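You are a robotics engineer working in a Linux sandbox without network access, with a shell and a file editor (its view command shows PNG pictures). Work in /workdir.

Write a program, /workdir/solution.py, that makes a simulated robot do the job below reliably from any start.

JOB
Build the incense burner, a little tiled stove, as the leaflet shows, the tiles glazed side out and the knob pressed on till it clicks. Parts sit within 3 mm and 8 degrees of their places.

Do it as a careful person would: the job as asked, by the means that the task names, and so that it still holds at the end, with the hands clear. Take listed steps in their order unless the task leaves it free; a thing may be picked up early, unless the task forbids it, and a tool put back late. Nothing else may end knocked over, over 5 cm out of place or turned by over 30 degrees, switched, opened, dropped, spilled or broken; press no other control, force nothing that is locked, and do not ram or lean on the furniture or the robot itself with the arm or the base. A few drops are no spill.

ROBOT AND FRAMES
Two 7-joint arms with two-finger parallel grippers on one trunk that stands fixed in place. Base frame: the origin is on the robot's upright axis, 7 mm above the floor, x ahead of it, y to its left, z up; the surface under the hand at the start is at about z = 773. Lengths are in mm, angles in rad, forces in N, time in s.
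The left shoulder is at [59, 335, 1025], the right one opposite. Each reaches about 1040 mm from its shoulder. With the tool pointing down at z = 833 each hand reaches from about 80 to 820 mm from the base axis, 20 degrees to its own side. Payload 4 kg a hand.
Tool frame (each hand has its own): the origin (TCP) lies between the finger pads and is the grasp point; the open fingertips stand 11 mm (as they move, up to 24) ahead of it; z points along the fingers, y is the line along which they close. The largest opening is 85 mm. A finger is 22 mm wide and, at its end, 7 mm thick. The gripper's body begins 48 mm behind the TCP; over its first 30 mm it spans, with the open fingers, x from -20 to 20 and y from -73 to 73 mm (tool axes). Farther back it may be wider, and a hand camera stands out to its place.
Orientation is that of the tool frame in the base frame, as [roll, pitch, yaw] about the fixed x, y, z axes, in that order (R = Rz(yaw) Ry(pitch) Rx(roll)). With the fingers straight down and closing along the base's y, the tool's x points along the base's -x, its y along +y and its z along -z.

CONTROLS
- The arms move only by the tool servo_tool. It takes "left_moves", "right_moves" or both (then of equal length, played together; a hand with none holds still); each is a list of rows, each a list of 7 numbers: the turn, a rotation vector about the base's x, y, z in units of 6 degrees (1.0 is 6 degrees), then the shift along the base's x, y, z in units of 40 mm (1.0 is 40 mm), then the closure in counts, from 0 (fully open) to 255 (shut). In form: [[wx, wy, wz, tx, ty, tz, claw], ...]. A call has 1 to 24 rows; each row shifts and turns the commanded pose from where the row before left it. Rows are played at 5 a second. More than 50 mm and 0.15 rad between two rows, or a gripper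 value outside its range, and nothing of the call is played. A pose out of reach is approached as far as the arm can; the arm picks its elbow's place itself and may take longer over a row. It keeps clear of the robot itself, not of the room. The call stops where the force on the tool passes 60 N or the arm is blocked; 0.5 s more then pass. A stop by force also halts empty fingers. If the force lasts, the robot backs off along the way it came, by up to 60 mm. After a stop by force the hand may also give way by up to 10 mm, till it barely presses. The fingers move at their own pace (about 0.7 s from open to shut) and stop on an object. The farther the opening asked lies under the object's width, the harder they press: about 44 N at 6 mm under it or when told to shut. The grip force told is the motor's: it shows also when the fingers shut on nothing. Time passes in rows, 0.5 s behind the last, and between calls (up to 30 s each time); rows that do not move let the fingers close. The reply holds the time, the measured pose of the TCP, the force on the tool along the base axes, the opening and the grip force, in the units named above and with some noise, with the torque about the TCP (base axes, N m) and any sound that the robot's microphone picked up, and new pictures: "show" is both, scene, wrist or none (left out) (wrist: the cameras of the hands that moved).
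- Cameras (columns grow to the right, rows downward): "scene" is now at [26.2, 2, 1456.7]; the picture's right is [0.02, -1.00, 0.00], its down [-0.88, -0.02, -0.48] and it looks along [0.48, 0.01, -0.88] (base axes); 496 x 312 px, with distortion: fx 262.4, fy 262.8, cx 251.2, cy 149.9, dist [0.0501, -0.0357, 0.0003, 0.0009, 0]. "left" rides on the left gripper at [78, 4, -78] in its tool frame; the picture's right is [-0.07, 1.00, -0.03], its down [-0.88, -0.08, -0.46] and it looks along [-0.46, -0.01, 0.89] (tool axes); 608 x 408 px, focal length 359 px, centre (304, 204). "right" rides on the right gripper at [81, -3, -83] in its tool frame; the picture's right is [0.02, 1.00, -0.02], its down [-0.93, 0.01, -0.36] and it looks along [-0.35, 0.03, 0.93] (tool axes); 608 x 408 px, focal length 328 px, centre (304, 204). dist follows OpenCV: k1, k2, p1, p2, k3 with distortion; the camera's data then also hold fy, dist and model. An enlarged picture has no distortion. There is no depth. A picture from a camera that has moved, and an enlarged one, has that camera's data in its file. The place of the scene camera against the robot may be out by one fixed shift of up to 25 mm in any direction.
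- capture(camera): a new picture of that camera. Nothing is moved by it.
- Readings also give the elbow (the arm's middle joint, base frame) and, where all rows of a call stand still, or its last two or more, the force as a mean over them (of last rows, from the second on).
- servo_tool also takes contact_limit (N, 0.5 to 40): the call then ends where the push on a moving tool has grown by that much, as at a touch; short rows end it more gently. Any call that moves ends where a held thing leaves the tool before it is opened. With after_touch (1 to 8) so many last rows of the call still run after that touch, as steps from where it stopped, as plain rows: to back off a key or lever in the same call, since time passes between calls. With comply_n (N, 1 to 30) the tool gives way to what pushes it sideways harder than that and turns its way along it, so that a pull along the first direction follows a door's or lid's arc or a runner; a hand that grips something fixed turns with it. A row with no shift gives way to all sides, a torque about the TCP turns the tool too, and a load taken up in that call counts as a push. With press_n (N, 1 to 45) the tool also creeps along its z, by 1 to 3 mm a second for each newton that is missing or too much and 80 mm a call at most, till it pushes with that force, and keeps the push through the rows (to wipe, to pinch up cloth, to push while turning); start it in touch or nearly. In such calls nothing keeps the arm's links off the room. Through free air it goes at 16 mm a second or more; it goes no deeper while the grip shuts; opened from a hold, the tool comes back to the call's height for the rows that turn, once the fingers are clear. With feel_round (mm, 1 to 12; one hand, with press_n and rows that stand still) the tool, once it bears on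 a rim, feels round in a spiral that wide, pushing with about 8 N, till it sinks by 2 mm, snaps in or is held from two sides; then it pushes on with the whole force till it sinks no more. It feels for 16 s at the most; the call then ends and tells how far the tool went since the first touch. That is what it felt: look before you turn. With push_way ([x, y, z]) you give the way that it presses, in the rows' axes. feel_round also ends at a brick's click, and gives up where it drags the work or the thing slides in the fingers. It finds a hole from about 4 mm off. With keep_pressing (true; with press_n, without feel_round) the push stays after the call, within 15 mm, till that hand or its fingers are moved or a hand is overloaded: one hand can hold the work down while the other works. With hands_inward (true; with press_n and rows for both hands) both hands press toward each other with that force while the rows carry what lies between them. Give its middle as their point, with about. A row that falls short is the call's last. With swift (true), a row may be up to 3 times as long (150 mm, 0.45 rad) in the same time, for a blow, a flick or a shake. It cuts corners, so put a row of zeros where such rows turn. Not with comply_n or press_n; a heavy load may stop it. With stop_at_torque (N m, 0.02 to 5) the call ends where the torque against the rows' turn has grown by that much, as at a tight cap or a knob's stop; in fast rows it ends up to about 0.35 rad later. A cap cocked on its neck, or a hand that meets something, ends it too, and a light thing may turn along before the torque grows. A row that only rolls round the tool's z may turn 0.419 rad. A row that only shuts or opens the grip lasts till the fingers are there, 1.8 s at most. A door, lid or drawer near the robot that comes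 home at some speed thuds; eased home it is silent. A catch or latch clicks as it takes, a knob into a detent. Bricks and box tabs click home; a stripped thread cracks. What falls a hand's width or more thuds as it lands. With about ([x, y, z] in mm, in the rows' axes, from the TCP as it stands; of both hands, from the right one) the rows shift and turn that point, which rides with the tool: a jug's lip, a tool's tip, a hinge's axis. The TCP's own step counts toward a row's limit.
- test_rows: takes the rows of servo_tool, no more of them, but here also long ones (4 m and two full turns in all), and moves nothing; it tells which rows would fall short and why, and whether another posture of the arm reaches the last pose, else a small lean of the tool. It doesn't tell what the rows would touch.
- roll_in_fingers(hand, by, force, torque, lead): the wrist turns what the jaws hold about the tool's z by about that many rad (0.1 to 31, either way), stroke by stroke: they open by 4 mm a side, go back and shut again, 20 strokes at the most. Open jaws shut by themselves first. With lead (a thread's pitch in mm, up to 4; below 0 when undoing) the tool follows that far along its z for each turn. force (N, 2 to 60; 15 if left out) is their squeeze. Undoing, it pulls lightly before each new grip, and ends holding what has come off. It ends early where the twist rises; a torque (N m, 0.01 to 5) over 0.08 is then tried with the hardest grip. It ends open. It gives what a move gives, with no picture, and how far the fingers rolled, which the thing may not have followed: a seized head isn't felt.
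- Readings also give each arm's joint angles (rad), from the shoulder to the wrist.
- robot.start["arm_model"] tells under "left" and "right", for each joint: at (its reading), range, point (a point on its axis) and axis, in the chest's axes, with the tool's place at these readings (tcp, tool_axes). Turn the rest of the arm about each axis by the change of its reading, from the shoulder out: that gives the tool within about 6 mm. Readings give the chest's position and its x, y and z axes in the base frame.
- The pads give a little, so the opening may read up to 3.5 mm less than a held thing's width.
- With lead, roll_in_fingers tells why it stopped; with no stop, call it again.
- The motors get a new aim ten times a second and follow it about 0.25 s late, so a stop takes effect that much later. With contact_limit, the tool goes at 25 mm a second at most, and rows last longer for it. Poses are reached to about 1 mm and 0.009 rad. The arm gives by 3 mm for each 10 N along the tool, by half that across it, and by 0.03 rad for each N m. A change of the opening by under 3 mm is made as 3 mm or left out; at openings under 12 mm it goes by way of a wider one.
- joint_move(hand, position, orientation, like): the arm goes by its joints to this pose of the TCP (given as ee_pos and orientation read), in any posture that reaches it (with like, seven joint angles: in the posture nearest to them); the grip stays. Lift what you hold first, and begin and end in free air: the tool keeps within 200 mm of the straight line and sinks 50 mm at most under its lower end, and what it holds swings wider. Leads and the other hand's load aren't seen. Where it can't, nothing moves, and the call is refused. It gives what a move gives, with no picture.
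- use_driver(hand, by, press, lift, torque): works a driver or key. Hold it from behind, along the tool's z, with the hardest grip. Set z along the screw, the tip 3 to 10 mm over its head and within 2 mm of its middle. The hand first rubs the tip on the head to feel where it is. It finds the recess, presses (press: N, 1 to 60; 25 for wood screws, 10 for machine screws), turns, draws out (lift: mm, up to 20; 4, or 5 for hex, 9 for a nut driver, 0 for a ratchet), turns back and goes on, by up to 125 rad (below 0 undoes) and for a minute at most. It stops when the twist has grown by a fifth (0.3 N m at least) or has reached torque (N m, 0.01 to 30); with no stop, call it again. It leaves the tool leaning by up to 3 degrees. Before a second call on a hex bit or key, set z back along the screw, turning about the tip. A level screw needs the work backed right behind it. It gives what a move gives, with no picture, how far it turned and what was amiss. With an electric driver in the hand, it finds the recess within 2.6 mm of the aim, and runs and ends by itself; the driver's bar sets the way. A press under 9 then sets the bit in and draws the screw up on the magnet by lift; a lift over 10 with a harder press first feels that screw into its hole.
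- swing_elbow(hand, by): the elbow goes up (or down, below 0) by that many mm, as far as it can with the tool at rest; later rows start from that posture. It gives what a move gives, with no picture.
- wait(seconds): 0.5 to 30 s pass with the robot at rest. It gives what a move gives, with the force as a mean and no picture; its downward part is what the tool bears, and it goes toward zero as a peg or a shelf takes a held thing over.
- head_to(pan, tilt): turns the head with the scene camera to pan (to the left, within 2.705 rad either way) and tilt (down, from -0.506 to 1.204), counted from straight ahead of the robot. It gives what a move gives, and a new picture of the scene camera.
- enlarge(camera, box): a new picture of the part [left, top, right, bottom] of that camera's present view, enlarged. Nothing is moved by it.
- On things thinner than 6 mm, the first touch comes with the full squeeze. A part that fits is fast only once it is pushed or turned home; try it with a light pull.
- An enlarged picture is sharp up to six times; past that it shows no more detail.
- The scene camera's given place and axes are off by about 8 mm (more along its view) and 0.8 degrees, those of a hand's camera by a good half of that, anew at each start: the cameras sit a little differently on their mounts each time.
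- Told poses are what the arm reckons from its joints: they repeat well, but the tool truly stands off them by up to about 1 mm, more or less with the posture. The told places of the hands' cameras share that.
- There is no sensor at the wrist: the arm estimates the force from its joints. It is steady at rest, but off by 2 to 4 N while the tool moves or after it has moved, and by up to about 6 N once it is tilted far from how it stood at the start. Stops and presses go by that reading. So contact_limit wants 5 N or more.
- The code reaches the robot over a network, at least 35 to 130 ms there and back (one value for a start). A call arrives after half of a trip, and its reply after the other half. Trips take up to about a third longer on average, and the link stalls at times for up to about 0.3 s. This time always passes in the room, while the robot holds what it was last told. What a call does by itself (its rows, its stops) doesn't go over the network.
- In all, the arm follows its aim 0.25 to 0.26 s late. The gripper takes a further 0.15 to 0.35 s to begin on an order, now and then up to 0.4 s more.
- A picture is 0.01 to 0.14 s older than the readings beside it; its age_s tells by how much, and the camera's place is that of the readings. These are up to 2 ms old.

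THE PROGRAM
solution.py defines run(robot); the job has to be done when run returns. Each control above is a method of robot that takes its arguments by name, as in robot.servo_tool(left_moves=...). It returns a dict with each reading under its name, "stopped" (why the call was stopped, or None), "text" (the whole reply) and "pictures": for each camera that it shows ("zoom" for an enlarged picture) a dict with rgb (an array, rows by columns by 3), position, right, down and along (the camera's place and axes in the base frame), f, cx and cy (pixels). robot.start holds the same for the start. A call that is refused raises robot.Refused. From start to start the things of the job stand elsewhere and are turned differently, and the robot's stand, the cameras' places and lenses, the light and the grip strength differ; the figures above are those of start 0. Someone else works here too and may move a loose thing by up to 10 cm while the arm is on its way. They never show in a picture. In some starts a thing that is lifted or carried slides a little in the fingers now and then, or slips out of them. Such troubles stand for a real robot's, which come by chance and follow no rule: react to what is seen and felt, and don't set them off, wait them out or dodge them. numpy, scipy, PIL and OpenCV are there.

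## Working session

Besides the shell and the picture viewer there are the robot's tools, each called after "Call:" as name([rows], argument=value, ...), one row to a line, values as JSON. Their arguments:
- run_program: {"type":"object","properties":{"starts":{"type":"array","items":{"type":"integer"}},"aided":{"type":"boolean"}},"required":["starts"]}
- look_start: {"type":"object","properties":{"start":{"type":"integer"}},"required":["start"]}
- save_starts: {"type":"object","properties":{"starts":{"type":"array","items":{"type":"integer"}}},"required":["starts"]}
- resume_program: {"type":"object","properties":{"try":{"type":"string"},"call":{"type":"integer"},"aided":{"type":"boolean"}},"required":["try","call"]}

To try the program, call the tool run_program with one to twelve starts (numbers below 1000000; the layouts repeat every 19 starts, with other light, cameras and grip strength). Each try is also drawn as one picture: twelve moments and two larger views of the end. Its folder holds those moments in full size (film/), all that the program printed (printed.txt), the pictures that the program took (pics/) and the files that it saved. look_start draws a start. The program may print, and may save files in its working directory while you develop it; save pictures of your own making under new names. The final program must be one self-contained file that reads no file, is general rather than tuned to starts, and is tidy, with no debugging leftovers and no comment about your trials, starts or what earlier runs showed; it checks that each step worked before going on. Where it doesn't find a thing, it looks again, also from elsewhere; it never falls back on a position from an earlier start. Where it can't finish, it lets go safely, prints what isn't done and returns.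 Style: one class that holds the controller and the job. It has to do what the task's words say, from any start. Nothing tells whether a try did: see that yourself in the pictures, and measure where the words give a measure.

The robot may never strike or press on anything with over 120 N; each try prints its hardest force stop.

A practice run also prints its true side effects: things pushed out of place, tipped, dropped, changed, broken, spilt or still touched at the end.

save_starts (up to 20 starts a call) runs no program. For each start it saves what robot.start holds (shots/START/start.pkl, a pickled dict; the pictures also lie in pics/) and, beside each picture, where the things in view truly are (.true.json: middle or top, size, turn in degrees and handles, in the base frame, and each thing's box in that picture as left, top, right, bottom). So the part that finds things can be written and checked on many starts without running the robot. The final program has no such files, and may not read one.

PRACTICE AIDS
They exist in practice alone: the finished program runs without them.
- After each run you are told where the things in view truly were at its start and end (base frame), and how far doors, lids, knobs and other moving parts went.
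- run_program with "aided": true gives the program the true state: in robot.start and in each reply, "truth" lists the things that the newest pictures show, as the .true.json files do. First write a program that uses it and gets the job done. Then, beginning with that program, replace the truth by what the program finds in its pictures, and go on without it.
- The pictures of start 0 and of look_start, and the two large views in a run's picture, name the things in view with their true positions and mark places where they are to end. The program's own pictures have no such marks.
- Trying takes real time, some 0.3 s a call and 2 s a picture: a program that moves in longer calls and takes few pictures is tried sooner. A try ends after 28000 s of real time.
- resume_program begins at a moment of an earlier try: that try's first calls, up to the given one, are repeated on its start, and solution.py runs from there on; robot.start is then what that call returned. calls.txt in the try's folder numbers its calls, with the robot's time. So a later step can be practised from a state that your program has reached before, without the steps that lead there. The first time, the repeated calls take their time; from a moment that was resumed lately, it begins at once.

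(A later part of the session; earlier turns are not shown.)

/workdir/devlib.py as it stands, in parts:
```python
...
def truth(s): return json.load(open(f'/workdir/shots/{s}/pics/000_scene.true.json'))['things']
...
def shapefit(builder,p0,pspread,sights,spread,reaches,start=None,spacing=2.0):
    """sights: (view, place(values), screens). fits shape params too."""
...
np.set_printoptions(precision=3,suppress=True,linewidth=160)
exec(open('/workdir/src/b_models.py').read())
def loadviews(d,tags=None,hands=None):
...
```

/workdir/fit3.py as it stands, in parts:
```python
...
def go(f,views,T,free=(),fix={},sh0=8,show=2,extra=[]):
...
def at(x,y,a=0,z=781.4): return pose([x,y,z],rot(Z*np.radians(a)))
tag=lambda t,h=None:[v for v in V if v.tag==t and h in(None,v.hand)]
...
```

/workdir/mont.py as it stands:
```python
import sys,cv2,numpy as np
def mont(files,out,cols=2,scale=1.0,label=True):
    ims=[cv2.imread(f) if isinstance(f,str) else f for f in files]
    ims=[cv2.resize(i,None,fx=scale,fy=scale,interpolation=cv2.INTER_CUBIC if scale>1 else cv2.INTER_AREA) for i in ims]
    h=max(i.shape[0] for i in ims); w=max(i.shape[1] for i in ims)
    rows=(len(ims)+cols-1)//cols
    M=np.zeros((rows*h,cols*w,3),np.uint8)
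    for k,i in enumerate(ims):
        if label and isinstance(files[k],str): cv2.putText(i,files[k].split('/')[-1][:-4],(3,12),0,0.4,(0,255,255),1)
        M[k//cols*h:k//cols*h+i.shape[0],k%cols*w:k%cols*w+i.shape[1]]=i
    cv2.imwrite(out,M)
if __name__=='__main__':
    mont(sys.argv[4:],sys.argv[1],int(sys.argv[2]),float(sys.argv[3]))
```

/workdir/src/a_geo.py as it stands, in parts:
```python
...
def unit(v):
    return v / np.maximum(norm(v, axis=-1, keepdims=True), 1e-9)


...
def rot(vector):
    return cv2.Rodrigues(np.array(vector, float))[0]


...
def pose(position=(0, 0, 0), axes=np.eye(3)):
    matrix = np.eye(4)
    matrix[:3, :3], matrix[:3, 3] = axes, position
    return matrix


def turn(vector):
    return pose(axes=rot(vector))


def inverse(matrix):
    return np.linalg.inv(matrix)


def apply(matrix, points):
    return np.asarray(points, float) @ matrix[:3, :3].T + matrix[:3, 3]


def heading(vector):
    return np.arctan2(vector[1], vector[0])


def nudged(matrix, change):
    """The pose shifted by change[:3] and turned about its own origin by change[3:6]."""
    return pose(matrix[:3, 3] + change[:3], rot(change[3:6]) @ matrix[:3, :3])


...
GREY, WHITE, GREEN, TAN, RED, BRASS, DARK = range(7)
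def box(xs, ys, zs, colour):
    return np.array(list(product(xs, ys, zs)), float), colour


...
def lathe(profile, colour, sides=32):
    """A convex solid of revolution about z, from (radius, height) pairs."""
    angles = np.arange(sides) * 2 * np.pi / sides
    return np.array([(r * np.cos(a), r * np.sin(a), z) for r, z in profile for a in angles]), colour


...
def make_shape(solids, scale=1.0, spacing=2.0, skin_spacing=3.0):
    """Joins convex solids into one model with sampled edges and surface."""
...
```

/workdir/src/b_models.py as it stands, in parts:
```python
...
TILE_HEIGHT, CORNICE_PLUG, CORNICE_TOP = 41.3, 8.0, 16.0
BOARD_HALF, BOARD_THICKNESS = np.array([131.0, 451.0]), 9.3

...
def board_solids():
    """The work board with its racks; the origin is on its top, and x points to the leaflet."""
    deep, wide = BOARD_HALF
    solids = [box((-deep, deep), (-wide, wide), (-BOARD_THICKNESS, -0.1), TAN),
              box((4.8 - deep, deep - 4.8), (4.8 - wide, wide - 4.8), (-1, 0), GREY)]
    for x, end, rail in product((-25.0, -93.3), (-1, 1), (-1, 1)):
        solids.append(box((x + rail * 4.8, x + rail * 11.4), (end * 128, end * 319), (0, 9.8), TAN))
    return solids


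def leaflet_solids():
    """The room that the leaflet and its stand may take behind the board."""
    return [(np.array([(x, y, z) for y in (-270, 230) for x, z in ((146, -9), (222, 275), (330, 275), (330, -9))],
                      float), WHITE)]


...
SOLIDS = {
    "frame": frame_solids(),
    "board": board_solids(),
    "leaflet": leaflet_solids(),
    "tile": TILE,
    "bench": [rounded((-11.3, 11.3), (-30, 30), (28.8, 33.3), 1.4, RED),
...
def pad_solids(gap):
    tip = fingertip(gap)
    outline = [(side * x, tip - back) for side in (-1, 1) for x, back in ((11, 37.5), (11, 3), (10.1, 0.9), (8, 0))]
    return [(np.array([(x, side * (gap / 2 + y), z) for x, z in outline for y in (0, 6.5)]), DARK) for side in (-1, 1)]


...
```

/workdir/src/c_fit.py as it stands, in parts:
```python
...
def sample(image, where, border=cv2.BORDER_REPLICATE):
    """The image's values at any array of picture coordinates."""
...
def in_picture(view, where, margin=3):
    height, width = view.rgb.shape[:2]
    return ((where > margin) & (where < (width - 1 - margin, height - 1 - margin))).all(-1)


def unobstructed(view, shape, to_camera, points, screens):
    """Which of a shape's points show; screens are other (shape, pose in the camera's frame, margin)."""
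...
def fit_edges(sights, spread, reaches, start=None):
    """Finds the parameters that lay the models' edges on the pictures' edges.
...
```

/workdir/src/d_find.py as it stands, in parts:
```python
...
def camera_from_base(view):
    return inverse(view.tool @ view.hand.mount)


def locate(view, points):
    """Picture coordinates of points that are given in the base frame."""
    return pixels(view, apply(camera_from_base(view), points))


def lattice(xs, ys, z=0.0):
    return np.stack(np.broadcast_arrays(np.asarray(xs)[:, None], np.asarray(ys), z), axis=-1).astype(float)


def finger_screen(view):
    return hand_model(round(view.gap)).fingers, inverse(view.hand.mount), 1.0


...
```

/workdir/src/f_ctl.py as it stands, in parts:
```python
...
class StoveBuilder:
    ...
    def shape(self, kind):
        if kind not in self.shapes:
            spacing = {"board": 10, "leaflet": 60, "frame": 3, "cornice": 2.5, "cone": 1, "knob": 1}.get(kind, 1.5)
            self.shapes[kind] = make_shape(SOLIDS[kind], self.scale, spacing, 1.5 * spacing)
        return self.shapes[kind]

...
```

View /workdir/tmp/a.png

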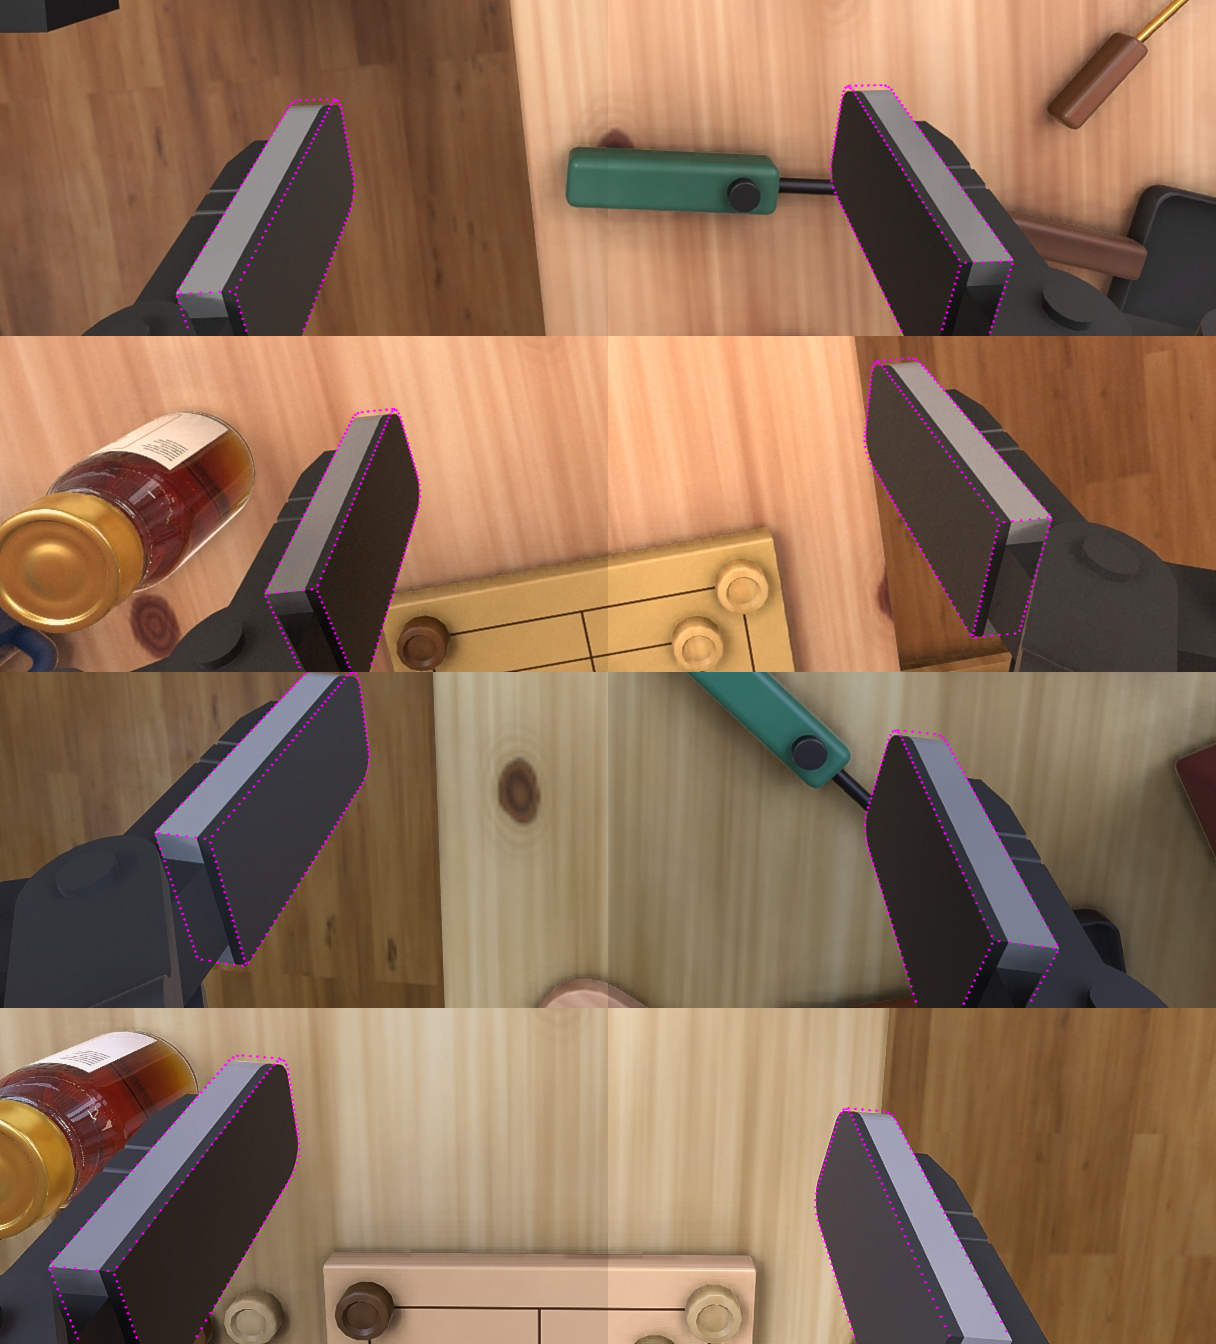

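```bash
cd /workdir && python3 - <<'EOF'
s=open('src/b_models.py').read()
s=s.replace("((11, 37.5), (11, 3), (10.1, 0.9), (8, 0))","((11, 37.5), (11, 3.5), (9.5, 1.3), (7.3, 0))")
open('src/b_models.py','w').write(s)
EOF
cat > t3.py <<'EOF'
from devlib import *
exec(open('src/d_find.py').read())
import inspect
CAL=pickle.load(open('tmp/cal.pkl','rb'))
def board(deep=131,wide=451,th=9.3,rim=4.8,x0=-25,x1=-93.3,a=4.8,b=11.4,yl0=128,yl1=319,yr0=-128,yr1=-319,h=9.8):
    S=[box((-deep, deep), (-wide, wide), (-th, -0.1), TAN),box((rim - deep, deep - rim), (rim - wide, wide - rim), (-1, 0), GREY)]
    for x,ys,r in product((x0,x1),((yl0,yl1),(yr0,yr1)),(-1,1)): S.append(box((x+r*a,x+r*b),ys,(0,h),TAN))
    return S
p0={k:v.default for k,v in inspect.signature(board).parameters.items()}
ims=[]
for s,(x,y,a) in {4:(467,161,4),6:(381,28,-5),8:(366,142,4)}.items():
    V,H=loadviews(f'runs/009_start{s}',['cal','survey']); c=CAL[s]
    for h in H: H[h].mount=c[h]
    B=pose((x,y,c['F'][2,3]),rot(Z*np.radians(a)))
    O=[]
    for v in V:
        w=locate(v,apply(B,lattice(np.arange(330,-190,-1)*c['scale'],np.arange(620,-620,-1)*c['scale'])))
        o=sample(v.rgb,w).astype('f4'); o[~in_picture(v,w)|(w[...,1]>v.rgb.shape[0]*.66)]=np.nan; O.append(o)
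    im=np.nan_to_num(np.nanmedian(O,0)).astype('u1')[:,:,::-1].copy()
    sh=make_shape(board(),1,4,50)
    for e in sh.edge: cv2.circle(im,(int(620-e[1]),int(330-e[0])),0,(255,0,255),-1)
    ims.append(im)
mont(ims,'tmp/a.png',1)
EOF
python3 t3.py 2>/dev/null
```

```text
(no output)
```

View /workdir/tmp/a.png

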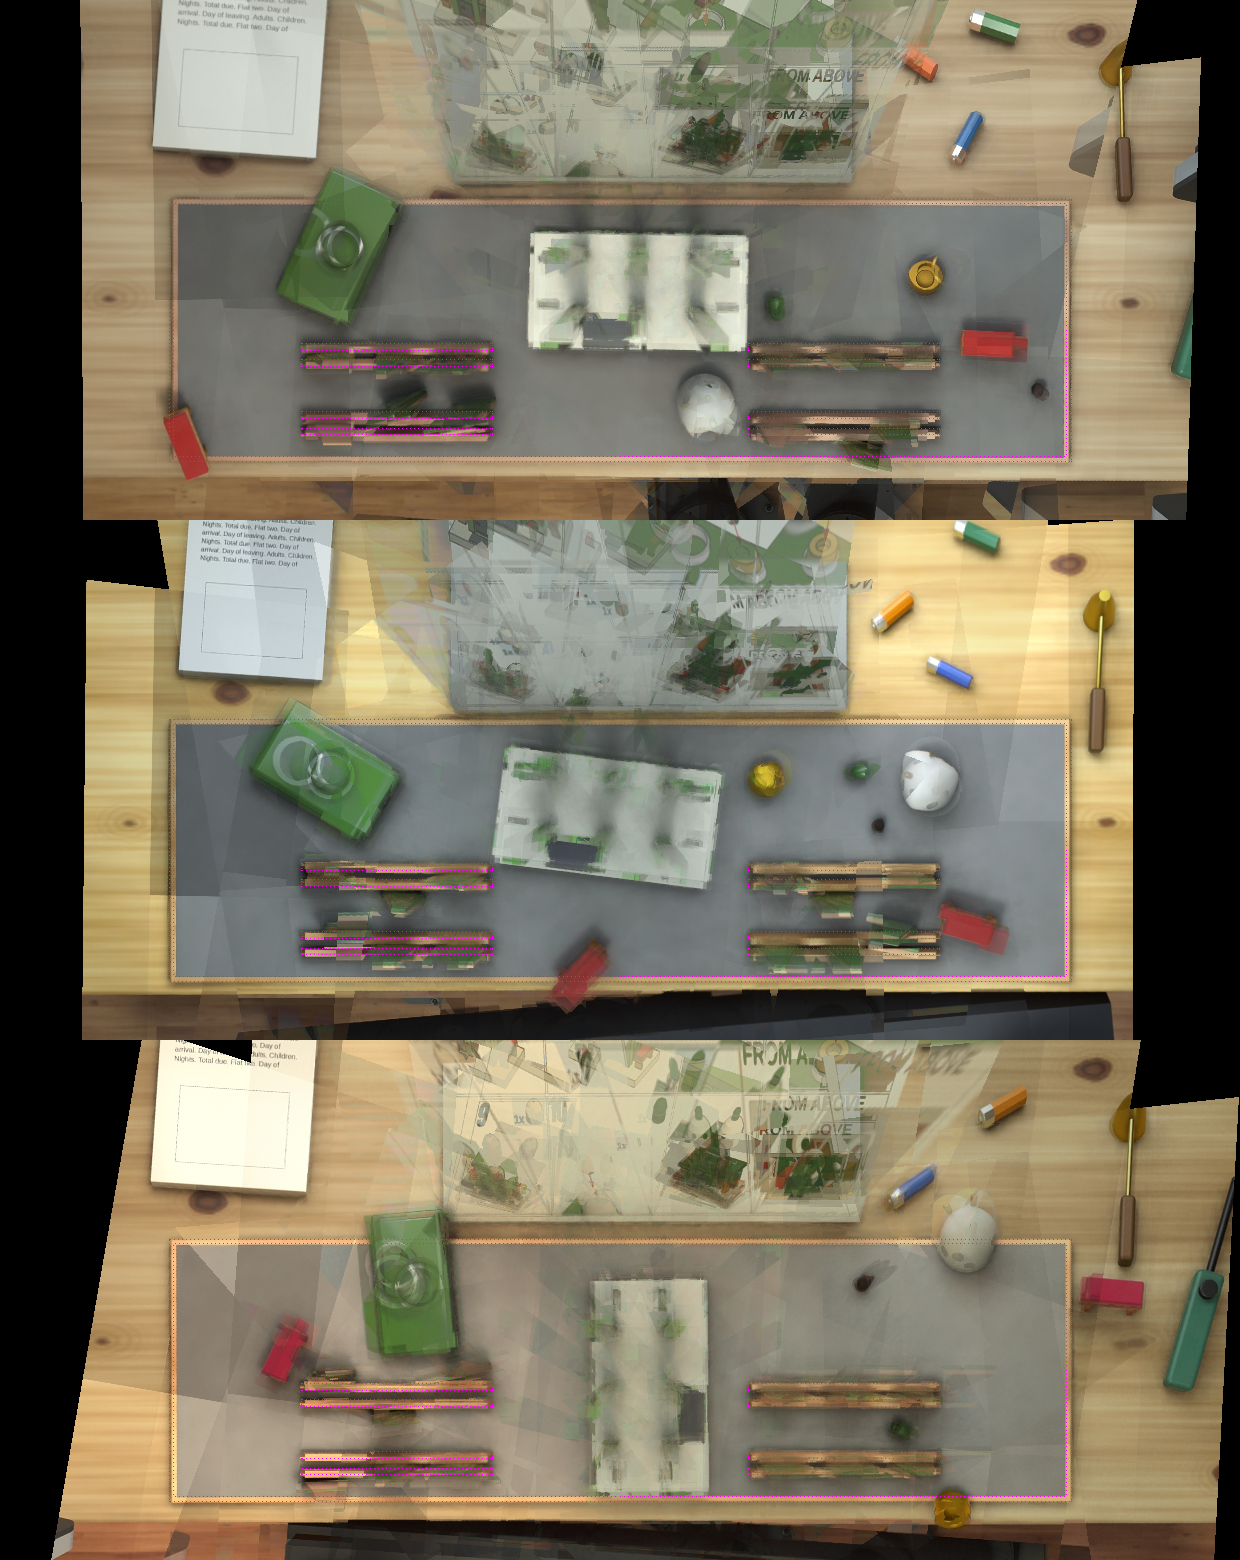

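```bash
cd /workdir && cat > t4.py <<'EOF'
exec(open('t3.py').read().split('ims=[]')[0])
sh=make_shape(board(),1,10,15); S=[];LS=[]
for s in range(9):
    V,H=loadviews(f'runs/009_start{s}',['survey']); c=CAL[s]; k=c['scale']
    for h in H: H[h].mount=c[h]
    F=c['F'][:3,3]; O=[]
    xs=np.arange(-300,200,2.); ys=np.arange(-600,600,2.)
    for v in V:
        w=locate(v,F+lattice(xs,ys)); o=np.log(sample(v.tone,w))*2; o=o[...,0]-o[...,2]; o[~in_picture(v,w)|(w[...,1]>v.rgb.shape[0]*.66)]=np.nan; O.append(o)
    o=np.nanmedian(O,0); o=np.nan_to_num(np.clip((o-np.nanmedian(o[90:170,130:470]))/.3,0,1),nan=1).astype('f4')
    P=[((sx*(126-d),y,0)) for d in (4,-4) for sx in(-1,1) for y in np.linspace(-430,430,14)]; P=np.reshape(P,(2,-1,3))
    Q=np.reshape([((x,sy*(446-d),0)) for d in (4,-4) for sy in(-1,1) for x in np.linspace(-110,110,8)],(2,-1,3)); P=np.concatenate([P,Q],1)*k
    G=lattice(np.arange(-110,30,2.),np.arange(-70,70,2.)).reshape(-1,1,1,3); best=(-1,)
    for a in np.radians(np.arange(-9,9,.5)):
        w=(G+apply(turn(Z*a),P))[...,:2]; sc=sample(o,((w-(xs[0],ys[0]))/2)[...,::-1]); sc=(sc[:,1]-sc[:,0]).mean(1)
        if sc.max()>best[0]: best=(sc.max(),pose(F+G[sc.argmax()].ravel(),rot(Z*a)))
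    B=best[1]; pl=lambda v:(lambda x:camera_from_base(v)@nudged(B,np.r_[x[:3],0,0,x[3]])@pose(axes=np.eye(3)*k))
    sg=[(v,pl(v),[finger_screen(v)]) for v in V]
    r=fit_edges([(v,sh,p,sc) for v,p,sc in sg],[5,5,.5,.02],[3,3,2,2,1,1])
    p,x=shapefit(board,p0,{'wide':4,'yl1':3,'yr1':3},sg,[5,5,.5,.02],[2.5,2,1.5,1,.7,.7],r.values,10)
    c['B']=nudged(B,np.r_[x[:3],0,0,x[3]])
    print(s,best[0].round(2),c['B'][:3,3],np.degrees(heading(c['B'][:3,0])).round(1),'frame rel',apply(inverse(c['B']),F),r.share,k.round(4))
    LS+=[(v,(lambda x,T=camera_from_base(v)@c['B']:T),[finger_screen(v)]) for v in V if s in (0,4,6)]
pickle.dump(CAL,open('tmp/cal.pkl','wb'))
def leaf(x0=146,z0=-8,x1=222,z1=275,y0=-232,y1=170): return [(np.array([(x+d,y,z) for d in (0,1) for y in (y0,y1) for x,z in ((x0,z0),(x1,z1))],float),WHITE)]
shapefit(leaf,{k:v.default for k,v in inspect.signature(leaf).parameters.items()},dict(x0=9,z0=3,x1=30,z1=30,y0=9,y1=9),LS,[1e-3],[14,10,8,6,4,3,2,2],spacing=10)
EOF
python3 t4.py 2>/dev/null
```

```text
med resid mm 0.253 deep=131.04 wide=451.64 th=8.40(±0.9) rim=4.86 x0=-24.48 x1=-92.97 a=4.90 b=11.35 yl0=129.95(±0.2) yl1=321.11(±0.1) yr0=-124.82(±0.2) yr1=-316.85(±0.2) h=10.73(±0.1)
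0 0.93 [501.009  10.94  781.256] -3.3 frame rel [-10.669   4.626   0.052] 0.6048460743525257 0.9985
med resid mm 0.376 deep=131.29 wide=451.98 th=3.92(±0.6) rim=4.99 x0=-24.36 x1=-92.94 a=4.92 b=11.35 yl0=130.10(±0.2) yl1=321.26(±0.2) yr0=-125.15(±0.2) yr1=-316.59(±0.2) h=10.71(±0.1)
1 0.9 [545.42   63.073 792.848] 4.8 frame rel [-12.882  10.915   0.183] 0.5289065685812271 1.0093
med resid mm 0.307 deep=131.22 wide=451.07 th=9.71(±1.4) rim=5.10 x0=-24.55 x1=-93.02 a=4.86 b=11.49 yl0=129.54(±0.1) yl1=320.48(±0.1) yr0=-125.07(±0.1) yr1=-316.06(±0.2) h=10.81(±0.1)
2 0.82 [421.474  14.087 778.654] 4.9 frame rel [52.781  8.768 -0.14 ] 0.6014804135997762 1.012
med resid mm 0.292 deep=131.31 wide=451.28 th=9.30(±1.5) rim=5.13 x0=-24.46 x1=-93.00 a=4.95 b=11.45 yl0=129.81(±0.2) yl1=320.57(±0.2) yr0=-124.89(±0.2) yr1=-316.27(±0.2) h=10.56(±0.1)
3 0.81 [378.229  78.045 789.314] 4.3 frame rel [21.795  3.966  0.062] 0.5940159283525405 0.9982
med resid mm 0.337 deep=131.16 wide=450.62 th=9.30(±1.5) rim=5.01 x0=-24.63 x1=-93.27 a=4.84 b=11.48 yl0=129.18(±0.2) yl1=320.25(±0.2) yr0=-127.31(±0.3) yr1=-315.98(±0.2) h=10.13(±0.1)
4 0.74 [466.912 158.131 792.363] 3.9 frame rel [ 39.344 -14.737  -0.044] 0.5840063741330828 0.9759
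med resid mm 0.256 deep=130.88 wide=450.19 th=9.28(±1.5) rim=4.84 x0=-24.38 x1=-92.81 a=4.88 b=11.33 yl0=127.37(±0.7) yl1=318.38(±0.2) yr0=-129.31(±0.2) yr1=-319.92(±0.2) h=10.70(±0.1)
5 0.82 [520.092  34.904 783.581] -4.8 frame rel [42.275 14.561 -0.657] 0.6347475581984873 0.9593
med resid mm 0.243 deep=131.13 wide=451.56 th=9.02(±1.4) rim=4.95 x0=-24.44 x1=-92.93 a=4.82 b=11.47 yl0=129.38(±0.2) yl1=320.91(±0.1) yr0=-125.19(±0.2) yr1=-316.71(±0.2) h=10.79(±0.1)
6 0.89 [380.515  26.031 779.888] -5.0 frame rel [34.276 14.876 -0.093] 0.6123223775631994 1.0191
med resid mm 0.199 deep=130.90 wide=450.79 th=9.34(±1.5) rim=4.80 x0=-24.49 x1=-92.96 a=4.83 b=11.46 yl0=129.77(±0.2) yl1=320.60(±0.1) yr0=-128.16(±0.4) yr1=-317.86(±0.2) h=10.64(±0.1)
7 0.76 [487.277 156.705 784.517] 1.7 frame rel [ 44.32  -17.792  -0.179] 0.6612091642113395 0.9686
med resid mm 0.266 deep=131.14 wide=451.07 th=9.31(±1.5) rim=4.98 x0=-24.47 x1=-92.86 a=4.89 b=11.47 yl0=129.43(±0.2) yl1=320.68(±0.2) yr0=-125.79(±0.3) yr1=-317.10(±0.2) h=11.18(±0.1)
8 0.89 [366.267 139.834 794.251] 4.1 frame rel [-16.284 -26.246  -0.407] 0.6658674025809189 0.9626
med resid mm 0.820 x0=146.51 z0=-3.01(±0.2) x1=260.24(±12.0) z1=258.33(±27.5) y0=-227.43 y1=166.75
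```

```bash
cd /workdir && python3 - <<'EOF'
s=open('src/b_models.py').read()
s=s.replace("np.array([131.0, 451.0]), 9.3","np.array([131.1, 448.8]), 9.3")
s=s.replace("box((4.8 - deep, deep - 4.8), (4.8 - wide, wide - 4.8)","box((4.9 - deep, deep - 4.9), (4.9 - wide, wide - 4.9)")
s=s.replace("product((-25.0, -93.3)","product((-24.5, -93.0)").replace("(x + rail * 4.8, x + rail * 11.4), (end * 128, end * 319), (0, 9.8)","(x + rail * 4.9, x + rail * 11.4), (end * 127.3, end * 318.6), (0, 10.7)")
s=s.replace("for y in (-270, 230) for x, z in ((146, -9), (222, 275), (330, 275), (330, -9))","for y in (-236, 176) for x, z in ((139, -9), (255, 275), (330, 275), (330, -9))")
open('src/b_models.py','w').write(s)
EOF
cat > t5.py <<'EOF'
from devlib import *
exec(open('src/d_find.py').read())
CAL=pickle.load(open('tmp/cal.pkl','rb'))
KIND={'model bench':'bench','stove tile':'tile','fire door tile':'tile','stove cornice':'cornice','incense dish':'dish','incense cone':'cone','stove dome':'dome','dome knob':'knob'}
EXTRA={0:dict(dish=(582,163),dome=(556,-191),cone=(488,-148),knob=(528,-414)),4:dict(dish=(538,-131),cone=(438,-248),dome=(405,75),knob=(499,15)),6:dict(dome=(422,-291),knob=(439,-218)),8:dict(cone=(463,-84),knob=(327,-130)),5:dict(cone=(473,-43))}
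D=[]
for s in range(9):
    V,H=loadviews(f'runs/009_start{s}',['survey']); c=CAL[s]; k=c['scale']
    for h in H: H[h].mount=c[h]
    SH={n:make_shape(SOLIDS[n],k,2,{'board':6,'frame':6}.get(n,2)) for n in SOLIDS if n!='leaflet'}
    B=c['B']@pose((0,2,0))
    r=fit_edges([(v,make_shape(SOLIDS['board'],k,10,50),(lambda x,v=v:camera_from_base(v)@nudged(B,np.r_[x[:3],0,0,x[3]])),[finger_screen(v)]) for v in V],[5,5,.5,.02],[3,3,2,2,1,1]); x=r.values; B=nudged(B,np.r_[x[:3],0,0,x[3]]); print(s,B[:3,3],r.share); c['B2']=B
    T=[('frame',c['F']),('board',B)]
    for t in truth(s):
        if t['name'] in KIND and t['name']!='fire door tile': T.append((KIND[t['name']],pose([*t['centre'][:2],t['foot_top_z'][0]],rot(Z*np.radians(t['yaw'])))))
    for n,p in EXTRA.get(s,{}).items(): T.append((n,pose([*p,B[2,3]-(3 if n=='knob' else 0)])))
    for v in V:
        C=camera_from_base(v); b=SH['board']; m=(b.skin_colour==GREY)&(b.normal[:,2]>.5); P=b.skin[m]; P=P[unobstructed(v,b,C@B,P,[finger_screen(v)])]
        L=2*np.log(v.tone); ref=np.median(sample(L,locate(v,apply(B,P))),0)
        for n,p in T:
            sh=SH[n]; eye=inverse(C@p)[:3,3]; m=(unit(eye-sh.skin)*sh.normal).sum(1)>.55
            if n=='board': m&=(sh.skin_colour==TAN)&(sh.skin[:,2]>10)|(np.arange(len(m))%20==0)&(sh.skin_colour==GREY)&(sh.skin[:,0]>0)
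            m[m]=unobstructed(v,sh,C@p,sh.skin[m],[finger_screen(v)]+[(SH[q],C@w,1) for q,w in T if w is not p])
            if m.any():
                f=sample(L,locate(v,apply(p,sh.skin[m])))-ref
                D+=[(s,n,cc,*ff) for cc,ff in zip(sh.skin_colour[m],f)]
pickle.dump(D,open('tmp/col.pkl','wb')); pickle.dump(CAL,open('tmp/cal.pkl','wb'))
EOF
python3 t5.py; cat > t6.py <<'EOF'
from devlib import *
D=pickle.load(open('tmp/col.pkl','rb')); G={}
for s,n,c,r,g,b in D: G.setdefault((n,c),[]).append((r-g,g-b,g,s))
ims=[]
for (n,c),a in sorted(G.items(),key=lambda k:k[0][1]):
    a=np.array(a); nm='GREY WHITE GREEN TAN RED BRASS DARK'.split()[c]
    print(f'{n:8}{nm:6}{len(a):6}',*[np.percentile(a[:,i],[10,25,50,75,90]).round(2) for i in range(3)])
    for i,j in ((0,1),(2,1)):
        h=np.histogram2d(-a[:,j],a[:,i],100,[(-2.8,1.2),(-2,2)])[0]; im=cv2.resize((255*(h/h.max())**.4).astype('u1'),(200,200)); im=cv2.cvtColor(im,8)
        cv2.line(im,(100,0),(100,200),(0,0,160)); cv2.line(im,(0,140),(200,140),(0,0,160)); cv2.rectangle(im,(0,0),(199,199),(90,0,0)); cv2.putText(im,n+' '+nm+(' rg' if i==0 else ' lum'),(3,12),0,.4,(0,255,255)); ims.append(im)
mont(ims,'tmp/a.png',8)
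EOF
python3 t6.py
```

```text
0 [501.164  13.338 781.258] 0.7166591181207365
1 [545.219  65.797 793.03 ] 0.6150966372527673
2 [421.214  16.481 778.498] 0.6682771046956381
3 [378.055  80.343 789.204] 0.713368949575052
4 [466.635 160.827 792.113] 0.6192418221943187
5 [520.347  36.991 783.296] 0.6685684965531099
6 [380.744  28.25  779.974] 0.7231930575480807
7 [487.211 159.073 784.298] 0.7281041066620794
8 [366.149 141.767 794.379] 0.7578227135442919
frame   GREY     336 [-0.01  0.    0.01  0.02  0.03] [0.02 0.04 0.05 0.07 0.09] [-0.31 -0.16 -0.02  0.13  0.23]
board   GREY    3686 [-0.02 -0.01 -0.    0.01  0.02] [-0.04 -0.02 -0.01 -0.    0.01] [-0.21 -0.08  0.01  0.06  0.11]
frame   WHITE  11823 [-0.03 -0.01  0.    0.01  0.02] [0.02 0.03 0.04 0.05 0.06] [0.15 0.31 0.43 0.53 0.62]
dome    WHITE   5229 [-0.03 -0.01  0.    0.01  0.02] [-0.02 -0.01  0.    0.01  0.03] [0.17 0.37 0.49 0.58 0.66]
cornice WHITE   4921 [-0.1  -0.06 -0.02 -0.    0.01] [-0.07 -0.04 -0.02  0.03  0.09] [-0.08  0.21  0.48  0.6   0.67]
frame   GREEN    973 [-0.3  -0.27 -0.22 -0.17 -0.13] [0.13 0.22 0.36 0.46 0.55] [-0.33 -0.05  0.22  0.4   0.54]
tile    GREEN  14076 [-0.33 -0.28 -0.21 -0.12 -0.03] [0.15 0.23 0.34 0.47 0.61] [-0.48 -0.18 -0.01  0.15  0.3 ]
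knob    GREEN    551 [-0.43 -0.38 -0.31 -0.24 -0.17] [0.17 0.32 0.46 0.56 0.64] [-0.7  -0.5  -0.32 -0.07  0.11]
cornice GREEN  90083 [-0.43 -0.35 -0.27 -0.18 -0.12] [0.06 0.18 0.37 0.54 0.73] [-0.33 -0.2  -0.04  0.11  0.29]
board   TAN     7627 [0.12 0.15 0.19 0.23 0.26] [0.16 0.2  0.26 0.31 0.36] [-0.27 -0.06  0.16  0.31  0.41]
tile    TAN    18052 [0.04 0.11 0.16 0.18 0.2 ] [0.13 0.17 0.19 0.23 0.28] [0.01 0.18 0.29 0.4  0.49]
bench   TAN     3165 [0.27 0.32 0.37 0.44 0.5 ] [0.08 0.19 0.33 0.44 0.52] [-0.96 -0.78 -0.61 -0.44 -0.25]
bench   RED    21703 [0.67 0.81 0.92 1.02 1.14] [-0.37 -0.23 -0.01  0.07  0.22] [-0.99 -0.81 -0.72 -0.61 -0.5 ]
dome    BRASS     68 [0.04 0.1  0.18 0.22 0.24] [0.22 0.45 0.74 0.9  1.  ] [-0.36 -0.3  -0.05  0.2   0.55]
dish    BRASS   4492 [0.09 0.16 0.23 0.3  0.38] [0.73 0.89 1.05 1.5  1.84] [-0.66 -0.44 -0.15  0.34  0.61]
frame   DARK     825 [-0.02 -0.02 -0.01  0.01  0.02] [-0.12 -0.1  -0.08 -0.06 -0.04] [-0.59 -0.51 -0.41 -0.3  -0.15]
cone    DARK     356 [0.13 0.15 0.17 0.2  0.23] [-0.    0.01  0.03  0.06  0.08] [-1.26 -1.09 -0.9  -0.71 -0.64]
```

View /workdir/tmp/a.png

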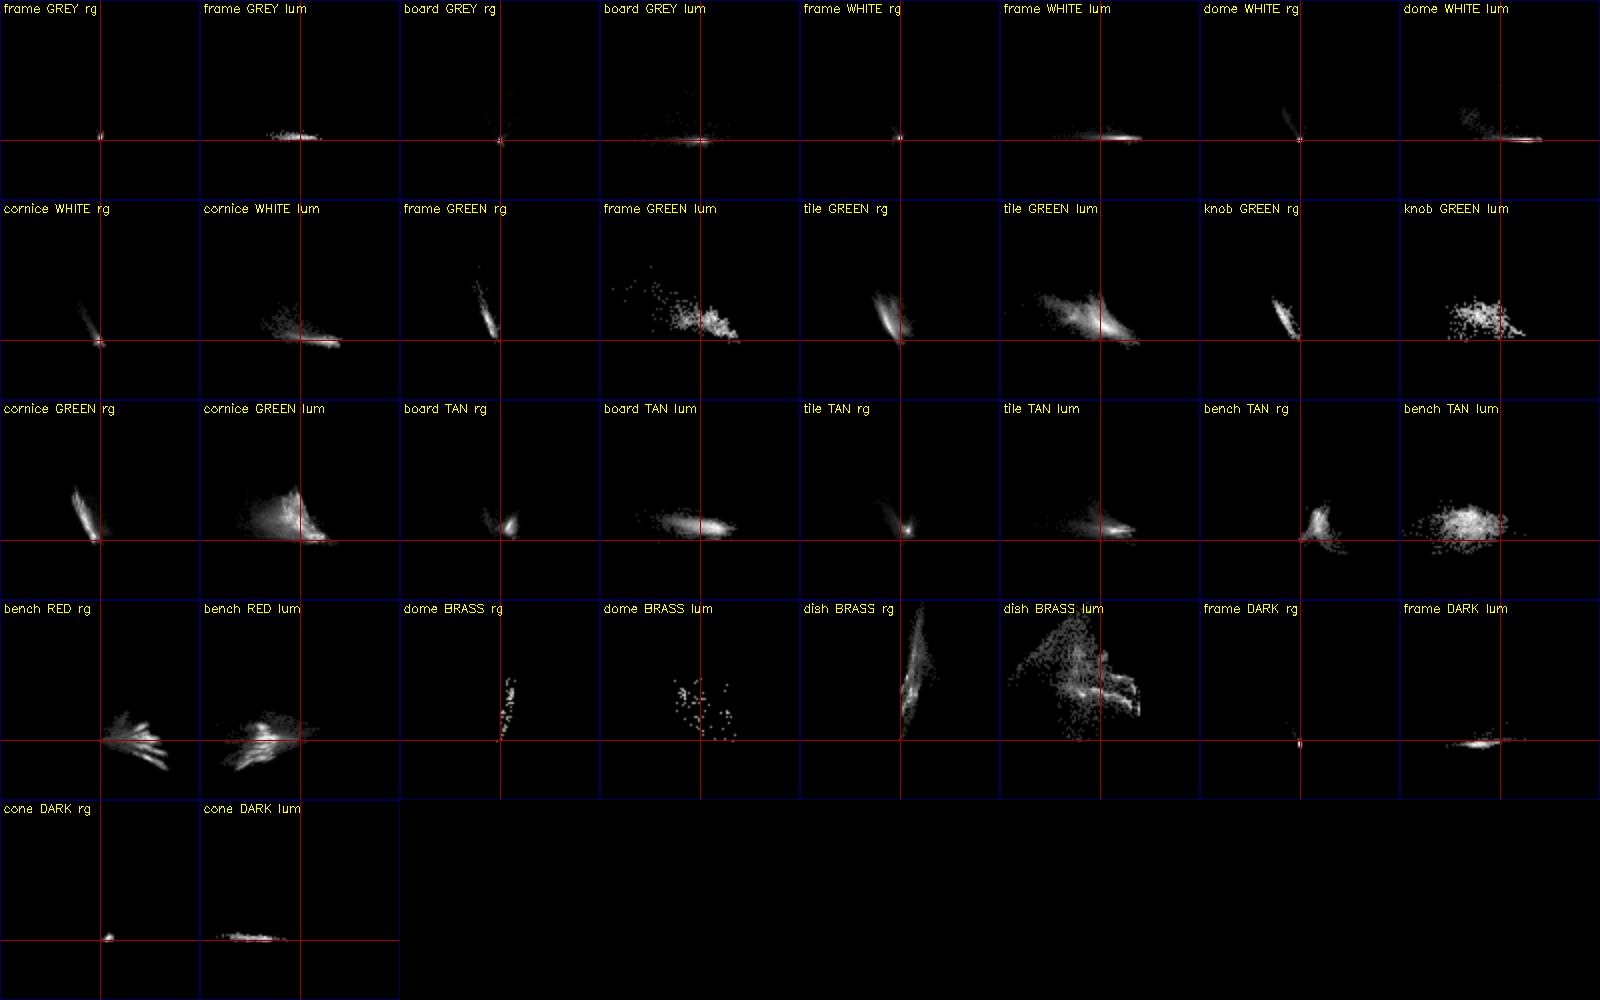

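```bash
cd /workdir && cat fit2.py fit3.py; ls runs/006_start0/pics | grep png | wc -l; ls runs/007_start0/pics | grep png | wc -l
```

```text
from devlib import *
import inspect
from fit1 import frame,fingers
L=pickle.load(open('runs/007_start0/log.pkl','rb')); M=mounts(0); CAL=pickle.load(open('tmp/cal0.pkl','rb'))
V=[]
for p in L:
    v=mkview(p,p['hand'],M[p['hand']]); v.tools=p['tools']; v.cam=v.tool@CAL[v.hand]; V.append(v)
def ortho(v,O,ex,ey,w,h,res):
    c=dict(position=v.cam[:3,3],right=v.cam[:3,0],down=v.cam[:3,1],along=v.cam[:3,2],f=v.focal,cx=v.centre[0]+.5,cy=v.centre[1]+.5,rgb=(255*(v.rgb/255)**.6).astype('u1'))
    return grid(rawortho(c,O,ex,ey,w,h,res),w,h,res)
def defaults(f): return {k:v.default for k,v in inspect.signature(f).parameters.items()}
if __name__=='__main__':
    S=[v for v in V if v.tag=='side']; U=[v for v in V if v.tag=='under']
    ims=[]
    for v,ax in ((S[3],1),(S[4],1),(S[2],0)):
        T=v.tools['left']; ims.append(ortho(v,apply(T,[0,0,-60]),T[:3,ax],-T[:3,2],100,100,.4))
    v=S[6];T=v.tools['left']; ims.append(ortho(v,apply(T,[0,0,-20]),T[:3,0],-T[:3,2],50,50,.2))
    v=U[0];T=v.tools['left']; ims.append(ortho(v,apply(T,[0,0,39.5]),T[:3,1],T[:3,0],75,75,.3))
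    v=U[1];T=v.tools['left']; ims.append(ortho(v,apply(T,[22,0,0]),T[:3,1],-T[:3,2],75,75,.3))
    mont(ims,'tmp/a.png',3)
    # frame with per-view freedom
    F=pose([490,16.5,781.5],rot(Z*(np.radians(161)-.006)))
    use=[v for v in V if v.tag=='frame']
    def placer(v,k): return lambda x: inverse(nudged(v.cam,x[6*k:6*k+6]))@F
    p0=defaults(frame); p0.update(base=16,yc=8.8,sx0=74.7,sy0=18,sy1=25.2,hx1=-3,hy1=-27.7)
    sp=[2,2,2,.003,.003,.003]*4
    sh=make_shape(frame(**p0)); r=fit_edges([(v,sh,placer(v,k),[]) for k,v in enumerate(use)],sp,[2,2,1.5,1,1,.7]); print(r.shares)
    p,x=shapefit(frame,p0,{'L':1e-3},[(v,placer(v,k),[]) for k,v in enumerate(use)],sp,[1,1,.7,.7,.5,.5],r.values); print(x.reshape(4,6))
from fit2 import *
FG=fingers(85)
def tile(w=22.4,h=41.3,t=4,m=-1,gw=22.2,gh=41.1): return [box((-w,w),(m,t),(0,h),TAN),box((-gw,gw),(-t,m),(h-gh,gh),GREEN)]
def bench(a=11.5,b=30.4,ca=11,cb=29.8,z0=24,z1=29,z2=33.3,l0=18.4,l1=24.8,lw=9.7): return [box((-ca,ca),(-cb,cb),(z1,z2),RED),box((-a,a),(-b,b),(z0,z1),TAN)]+[box((-lw,lw),(s*l0,s*l1),(0,z0),TAN) for s in(-1,1)]
def dish(r=17.6,h=17.6,ri=8.5): return [lathe([(r,0),(r,h)],BRASS,48),lathe([(ri,h-1),(ri,h+.07)],DARK)]
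def cone(r=6.8,z=13,h=23.6,rt=1.5): return [lathe([(r,0),(r,z),(rt,h)],DARK)]
def dome(r=28,r0=28,z0=22,r1=26.5,r2=22.5,r3=15,z4=49,pr=3,h=57): return [lathe([(r0,0),(r,22),(r1,32),(r2,40),(r3,46),(5,z4)],WHITE,48),lathe([(pr,z4-1),(pr,h)],BRASS,24)]
def knob(r=7.2,z0=8,rn=6,r1=7.2,z1=12,r2=6,r3=1.8,h=21): return [lathe([(r,0),(r,z0)],GREEN),lathe([(rn,z0),(r1,z1),(r2,17),(r3,h)],GREEN)]
def cornice(a=67.5,b=40,z0=8,z1=16,r=22.4,ri=19.2,h=24.4,pa=49,pb=19): return [box((-a,a),(-b,b),(z0,z1),GREEN),box((-pa,pa),(-pb,pb),(0,z0),TAN),lathe([(r,z1),(r,h)],WHITE,48),lathe([(ri,h-1),(ri,h+.07)],GREEN,48)]
def rack(l=100,a=5,b=11,h=12,d=34): return [box((-l,l),(k*d+s*a,k*d+s*b),(0,h),TAN) for s in(-1,1) for k in (-1,1)]
ims=[]
def go(f,views,T,free=(),fix={},sh0=8,show=2,extra=[]):
    p0=defaults(f); sh=make_shape(f(),1,1.); n=len(views)
    def placer(v,k): return lambda x: inverse(nudged(v.cam,np.r_[x[6+3*k:9+3*k],0,0,0]))@nudged(T,x[:6])
    sp=[8,8,.3,1e-5,1e-5,.1]+[.4]*3*n
    for i in free: sp[i]=2 if i==2 else .1
    scr=lambda v:[(FG,inverse(CAL[v.hand]),4)]+[(s,inverse(v.cam)@P,1) for s,P in extra]
    A=[];b=[]
    for k,v in enumerate(views):
        pl=placer(v,k); C=pl(np.zeros(len(sp))); d,q=best_shift(v,sh,C,scr(v),sh0); c=sh.middle
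        w=pixels(v,apply(C,c)); A.append(np.array([pixels(v,apply(pl(st),c))-w for st in np.diag(sp)*1e-3]).T*1e3); b.append(pixels(v,apply(C,c)+d)-w)
    A=np.vstack(A);b=np.concatenate(b); x=np.linalg.solve(A.T@A/9+np.eye(len(sp)),A.T@b/9)*sp
    print(f.__name__,end=' ')
    p,x=shapefit(f,p0,fix,[(v,placer(v,k),scr(v)) for k,v in enumerate(views)],sp,[3,3,2,2,2,1.5,1.5,1,1,.7,.7,.5,.5],x,1.)
    print('   ',nudged(T,x[:6])[:3,3],x[3:])
    sh=make_shape(f(**p),1,1.)
    for k,v in list(enumerate(views))[::2][:show]: ims.append(draw(v,[(sh,placer(v,k)(x),scr(v))],2,crop=380))
    return sh,nudged(T,x[:6])
def at(x,y,a=0,z=781.4): return pose([x,y,z],rot(Z*np.radians(a)))
tag=lambda t,h=None:[v for v in V if v.tag==t and h in(None,v.hand)]
TS=[(make_shape(tile()),at(*t['centre'][:2],t['yaw'])) for t in truth(0) if 'tile' in t['name']]
rk=go(rack,tag('rack'),at(454.5,239.5,87),fix={'l':5,'h':4},extra=TS,show=1)
go(tile,tag('tile'),at(462,245,89),extra=[rk],sh0=3)
go(bench,tag('bench','left'),at(519,258,-3),extra=[rk],sh0=3,show=1)
go(bench,tag('bench','right'),at(590,-389,32),sh0=3)
go(dish,tag('dish'),at(582,163),show=1)
go(cone,tag('cone'),at(487,-146),show=2)
go(dome,tag('dome'),at(556,-191))
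v=tag('knob')[1]; d=v.cam[:3,:3]@np.r_[(np.array([436,228])-v.centre)/v.focal,1]; c=v.cam[:3,3]+d*(788.5-v.cam[2,3])/d[2]; print(c)
go(knob,tag('knob'),pose(c,shortest_turn(Z,Y))@pose([0,0,-10]),free=(2,3,4),sh0=3)
go(cornice,tag('cornice'),at(603,349,130),show=1)
U=tag('under')+tag('side')[:3]+tag('held')
for v in U: v.cam=inverse(v.tools['left'])@v.cam
go(cornice,U,inverse(tag('held')[0].tools['left'])@at(603,349,130),free=(2,3,4),sh0=5,show=1)
mont(ims,'tmp/a.png',4)
22
45
```

```bash
cd /workdir && cat > fit4.py <<'EOF'
src=open('fit3.py').read().split("rk=go(")[0]
exec(src)
def rounded(xs, ys, zs, radius, colour):
    P=[]
    for sg in product((0,1),repeat=3):
        s=2*np.array(sg)-1; c=np.array([sorted(sp)[i] for sp,i in zip((xs,ys,zs),sg)])-s*radius
        P+=[c+radius*unit(s*np.array(m,float)) for m in product((0,1),repeat=3) if any(m)]
    return np.array(P),colour
def tile(w=22.4,h=41.3,t=4,m=-.7,r=1): return [rounded((-w,w),(m,t),(0,h),r,TAN),rounded((-w,w),(-t,m),(0,h),r,GREEN)]
def tile2(w=22.4,h=41.3,t=4,m=-.7): return [box((-w,w),(m,t),(0,h),TAN),box((-w,w),(-t,m),(0,h),GREEN)]
def bench(a=11.7,b=30.4,ca=11.3,cb=30,z0=22.4,z1=28.8,z2=33.3,l0=18.5,l1=24.4,lw=9.8,r=1.4,q=1): return [rounded((-ca,ca),(-cb,cb),(z1,z2),r,RED),rounded((-a,a),(-b,b),(z0,z1),q,TAN)]+[box((-lw,lw),(s*l0,s*l1),(0,z0),TAN) for s in(-1,1)]
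def cornice(a=67.5,b=40,z0=8,z1=16,r=22.1,ri=18.4,h=24.3,pa=49.8,pb=17.8,q=2,q2=1.5): return [rounded((-a,a),(-b,b),(z0,z1),q,GREEN),rounded((-pa,pa),(-pb,pb),(0,z0+2),q2,TAN),lathe([(r,z1),(r,h)],WHITE,48),lathe([(ri,h-1),(ri,h+.07)],GREEN,48)]
C=pickle.load(open('tmp/cal.pkl','rb'))
rk=(make_shape(SOLIDS['board'],1,50,50),C[0]['B2'])
go(tile,tag('tile'),at(462,245,89),extra=[rk],sh0=3,fix={'r':.1})
go(tile2,tag('tile'),at(462,245,89),extra=[rk],sh0=3)
go(bench,tag('bench','left'),at(519,258,-3),extra=[rk],sh0=3,show=1,fix={'r':.1,'q':.1})
go(bench,tag('bench','right'),at(590,-389,32),sh0=3,fix={'r':.1,'q':.1})
go(cornice,tag('cornice'),at(603,349,130),show=1,fix={'q2':.1,'q':.1})
mont(ims,'tmp/a.png',4)
print(set((v.tag,v.hand) for v in V))
EOF
python3 fit4.py; cat > t7.py <<'EOF'
from devlib import *
exec(open('src/d_find.py').read())
CAL=pickle.load(open('tmp/cal.pkl','rb')); ims=[]
for s in range(9):
    V,H=loadviews(f'runs/009_start{s}',['survey']); c=CAL[s]; k=c['scale']
    for h in H: H[h].mount=c[h]
    for t in truth(s)[3:5]:
        T=pose([*t['centre'][:2],t['foot_top_z'][0]],rot(Z*np.radians(t['yaw'])))
        def q(v):
            w=locate(v,T[:3,3]); return -unit(inverse(camera_from_base(v)@T)[:3,3])[1]*in_picture(v,w,30)
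        v=max(V,key=q); P=lattice(np.arange(47,-5,-.2),np.arange(-26,26,.2),-4)[...,[1,2,0]]*k
        im=(255*(sample(v.rgb,locate(v,apply(T,P)))[...,::-1]/255)**.7).astype('u1').copy(); cv2.putText(im,f'{s} {q(v):.2f} {t["size"]}',(2,12),0,.4,(0,255,255)); ims.append(im)
mont(ims,'tmp/b.png',6)
EOF
python3 t7.py
```

```text
tile med resid mm 0.023 w=22.36 h=40.91(±0.4) t=3.61 m=-0.55 r=0.97
    [460.987 244.755 781.426] [ 0.     0.    -0.004  0.222 -0.197 -0.044 -0.187  0.424  0.083 -0.032 -0.226 -0.085]
tile2 med resid mm 0.040 w=21.87 h=40.50(±0.5) t=3.58 m=-0.63
    [460.899 244.729 781.368] [ 0.    -0.    -0.003  0.349 -0.074 -0.113 -0.329  0.428 -0.125 -0.018 -0.353  0.295]
bench med resid mm 0.062 a=11.72 b=30.15 ca=11.49 cb=29.75 z0=21.25(±0.5) z1=27.30(±0.5) z2=32.01(±0.5) l0=18.53 l1=24.26 lw=9.41 r=1.43 q=0.98
    [518.461 257.834 781.242] [ 0.    -0.    -0.003  0.144 -0.202  0.624 -0.204 -0.238  0.04   0.062  0.441 -0.384]
bench med resid mm 0.052 a=11.32 b=30.14 ca=11.50 cb=29.81 z0=20.36(±0.2) z1=26.67(±0.2) z2=31.85(±0.2) l0=18.70 l1=24.34 lw=9.54 r=1.41 q=0.99
    [ 589.919 -389.749  781.356] [ 0.    -0.    -0.003 -0.159 -0.072 -0.243  0.156  0.362  0.408  0.003 -0.288 -0.085]
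cornice med resid mm 0.051 a=66.51(±0.1) b=39.06 z0=5.10(±0.5) z1=15.44(±0.5) r=21.91 ri=18.38 h=22.97(±0.5) pa=49.80(±1.5) pb=17.80(±1.5) q=1.99 q2=1.50
    [602.484 348.619 781.209] [-0.    -0.    -0.007  0.55  -0.004 -0.007 -0.621 -0.312  0.828  0.072  0.317 -0.482]
{('frame', 'left'), ('held', 'left'), ('cornice', 'left'), ('bench', 'left'), ('bench', 'right'), ('under', 'right'), ('shut', 'left'), ('side', 'right'), ('tile', 'left'), ('dome', 'right'), ('rack', 'left'), ('knob', 'right'), ('cone', 'right'), ('dish', 'left')}
```

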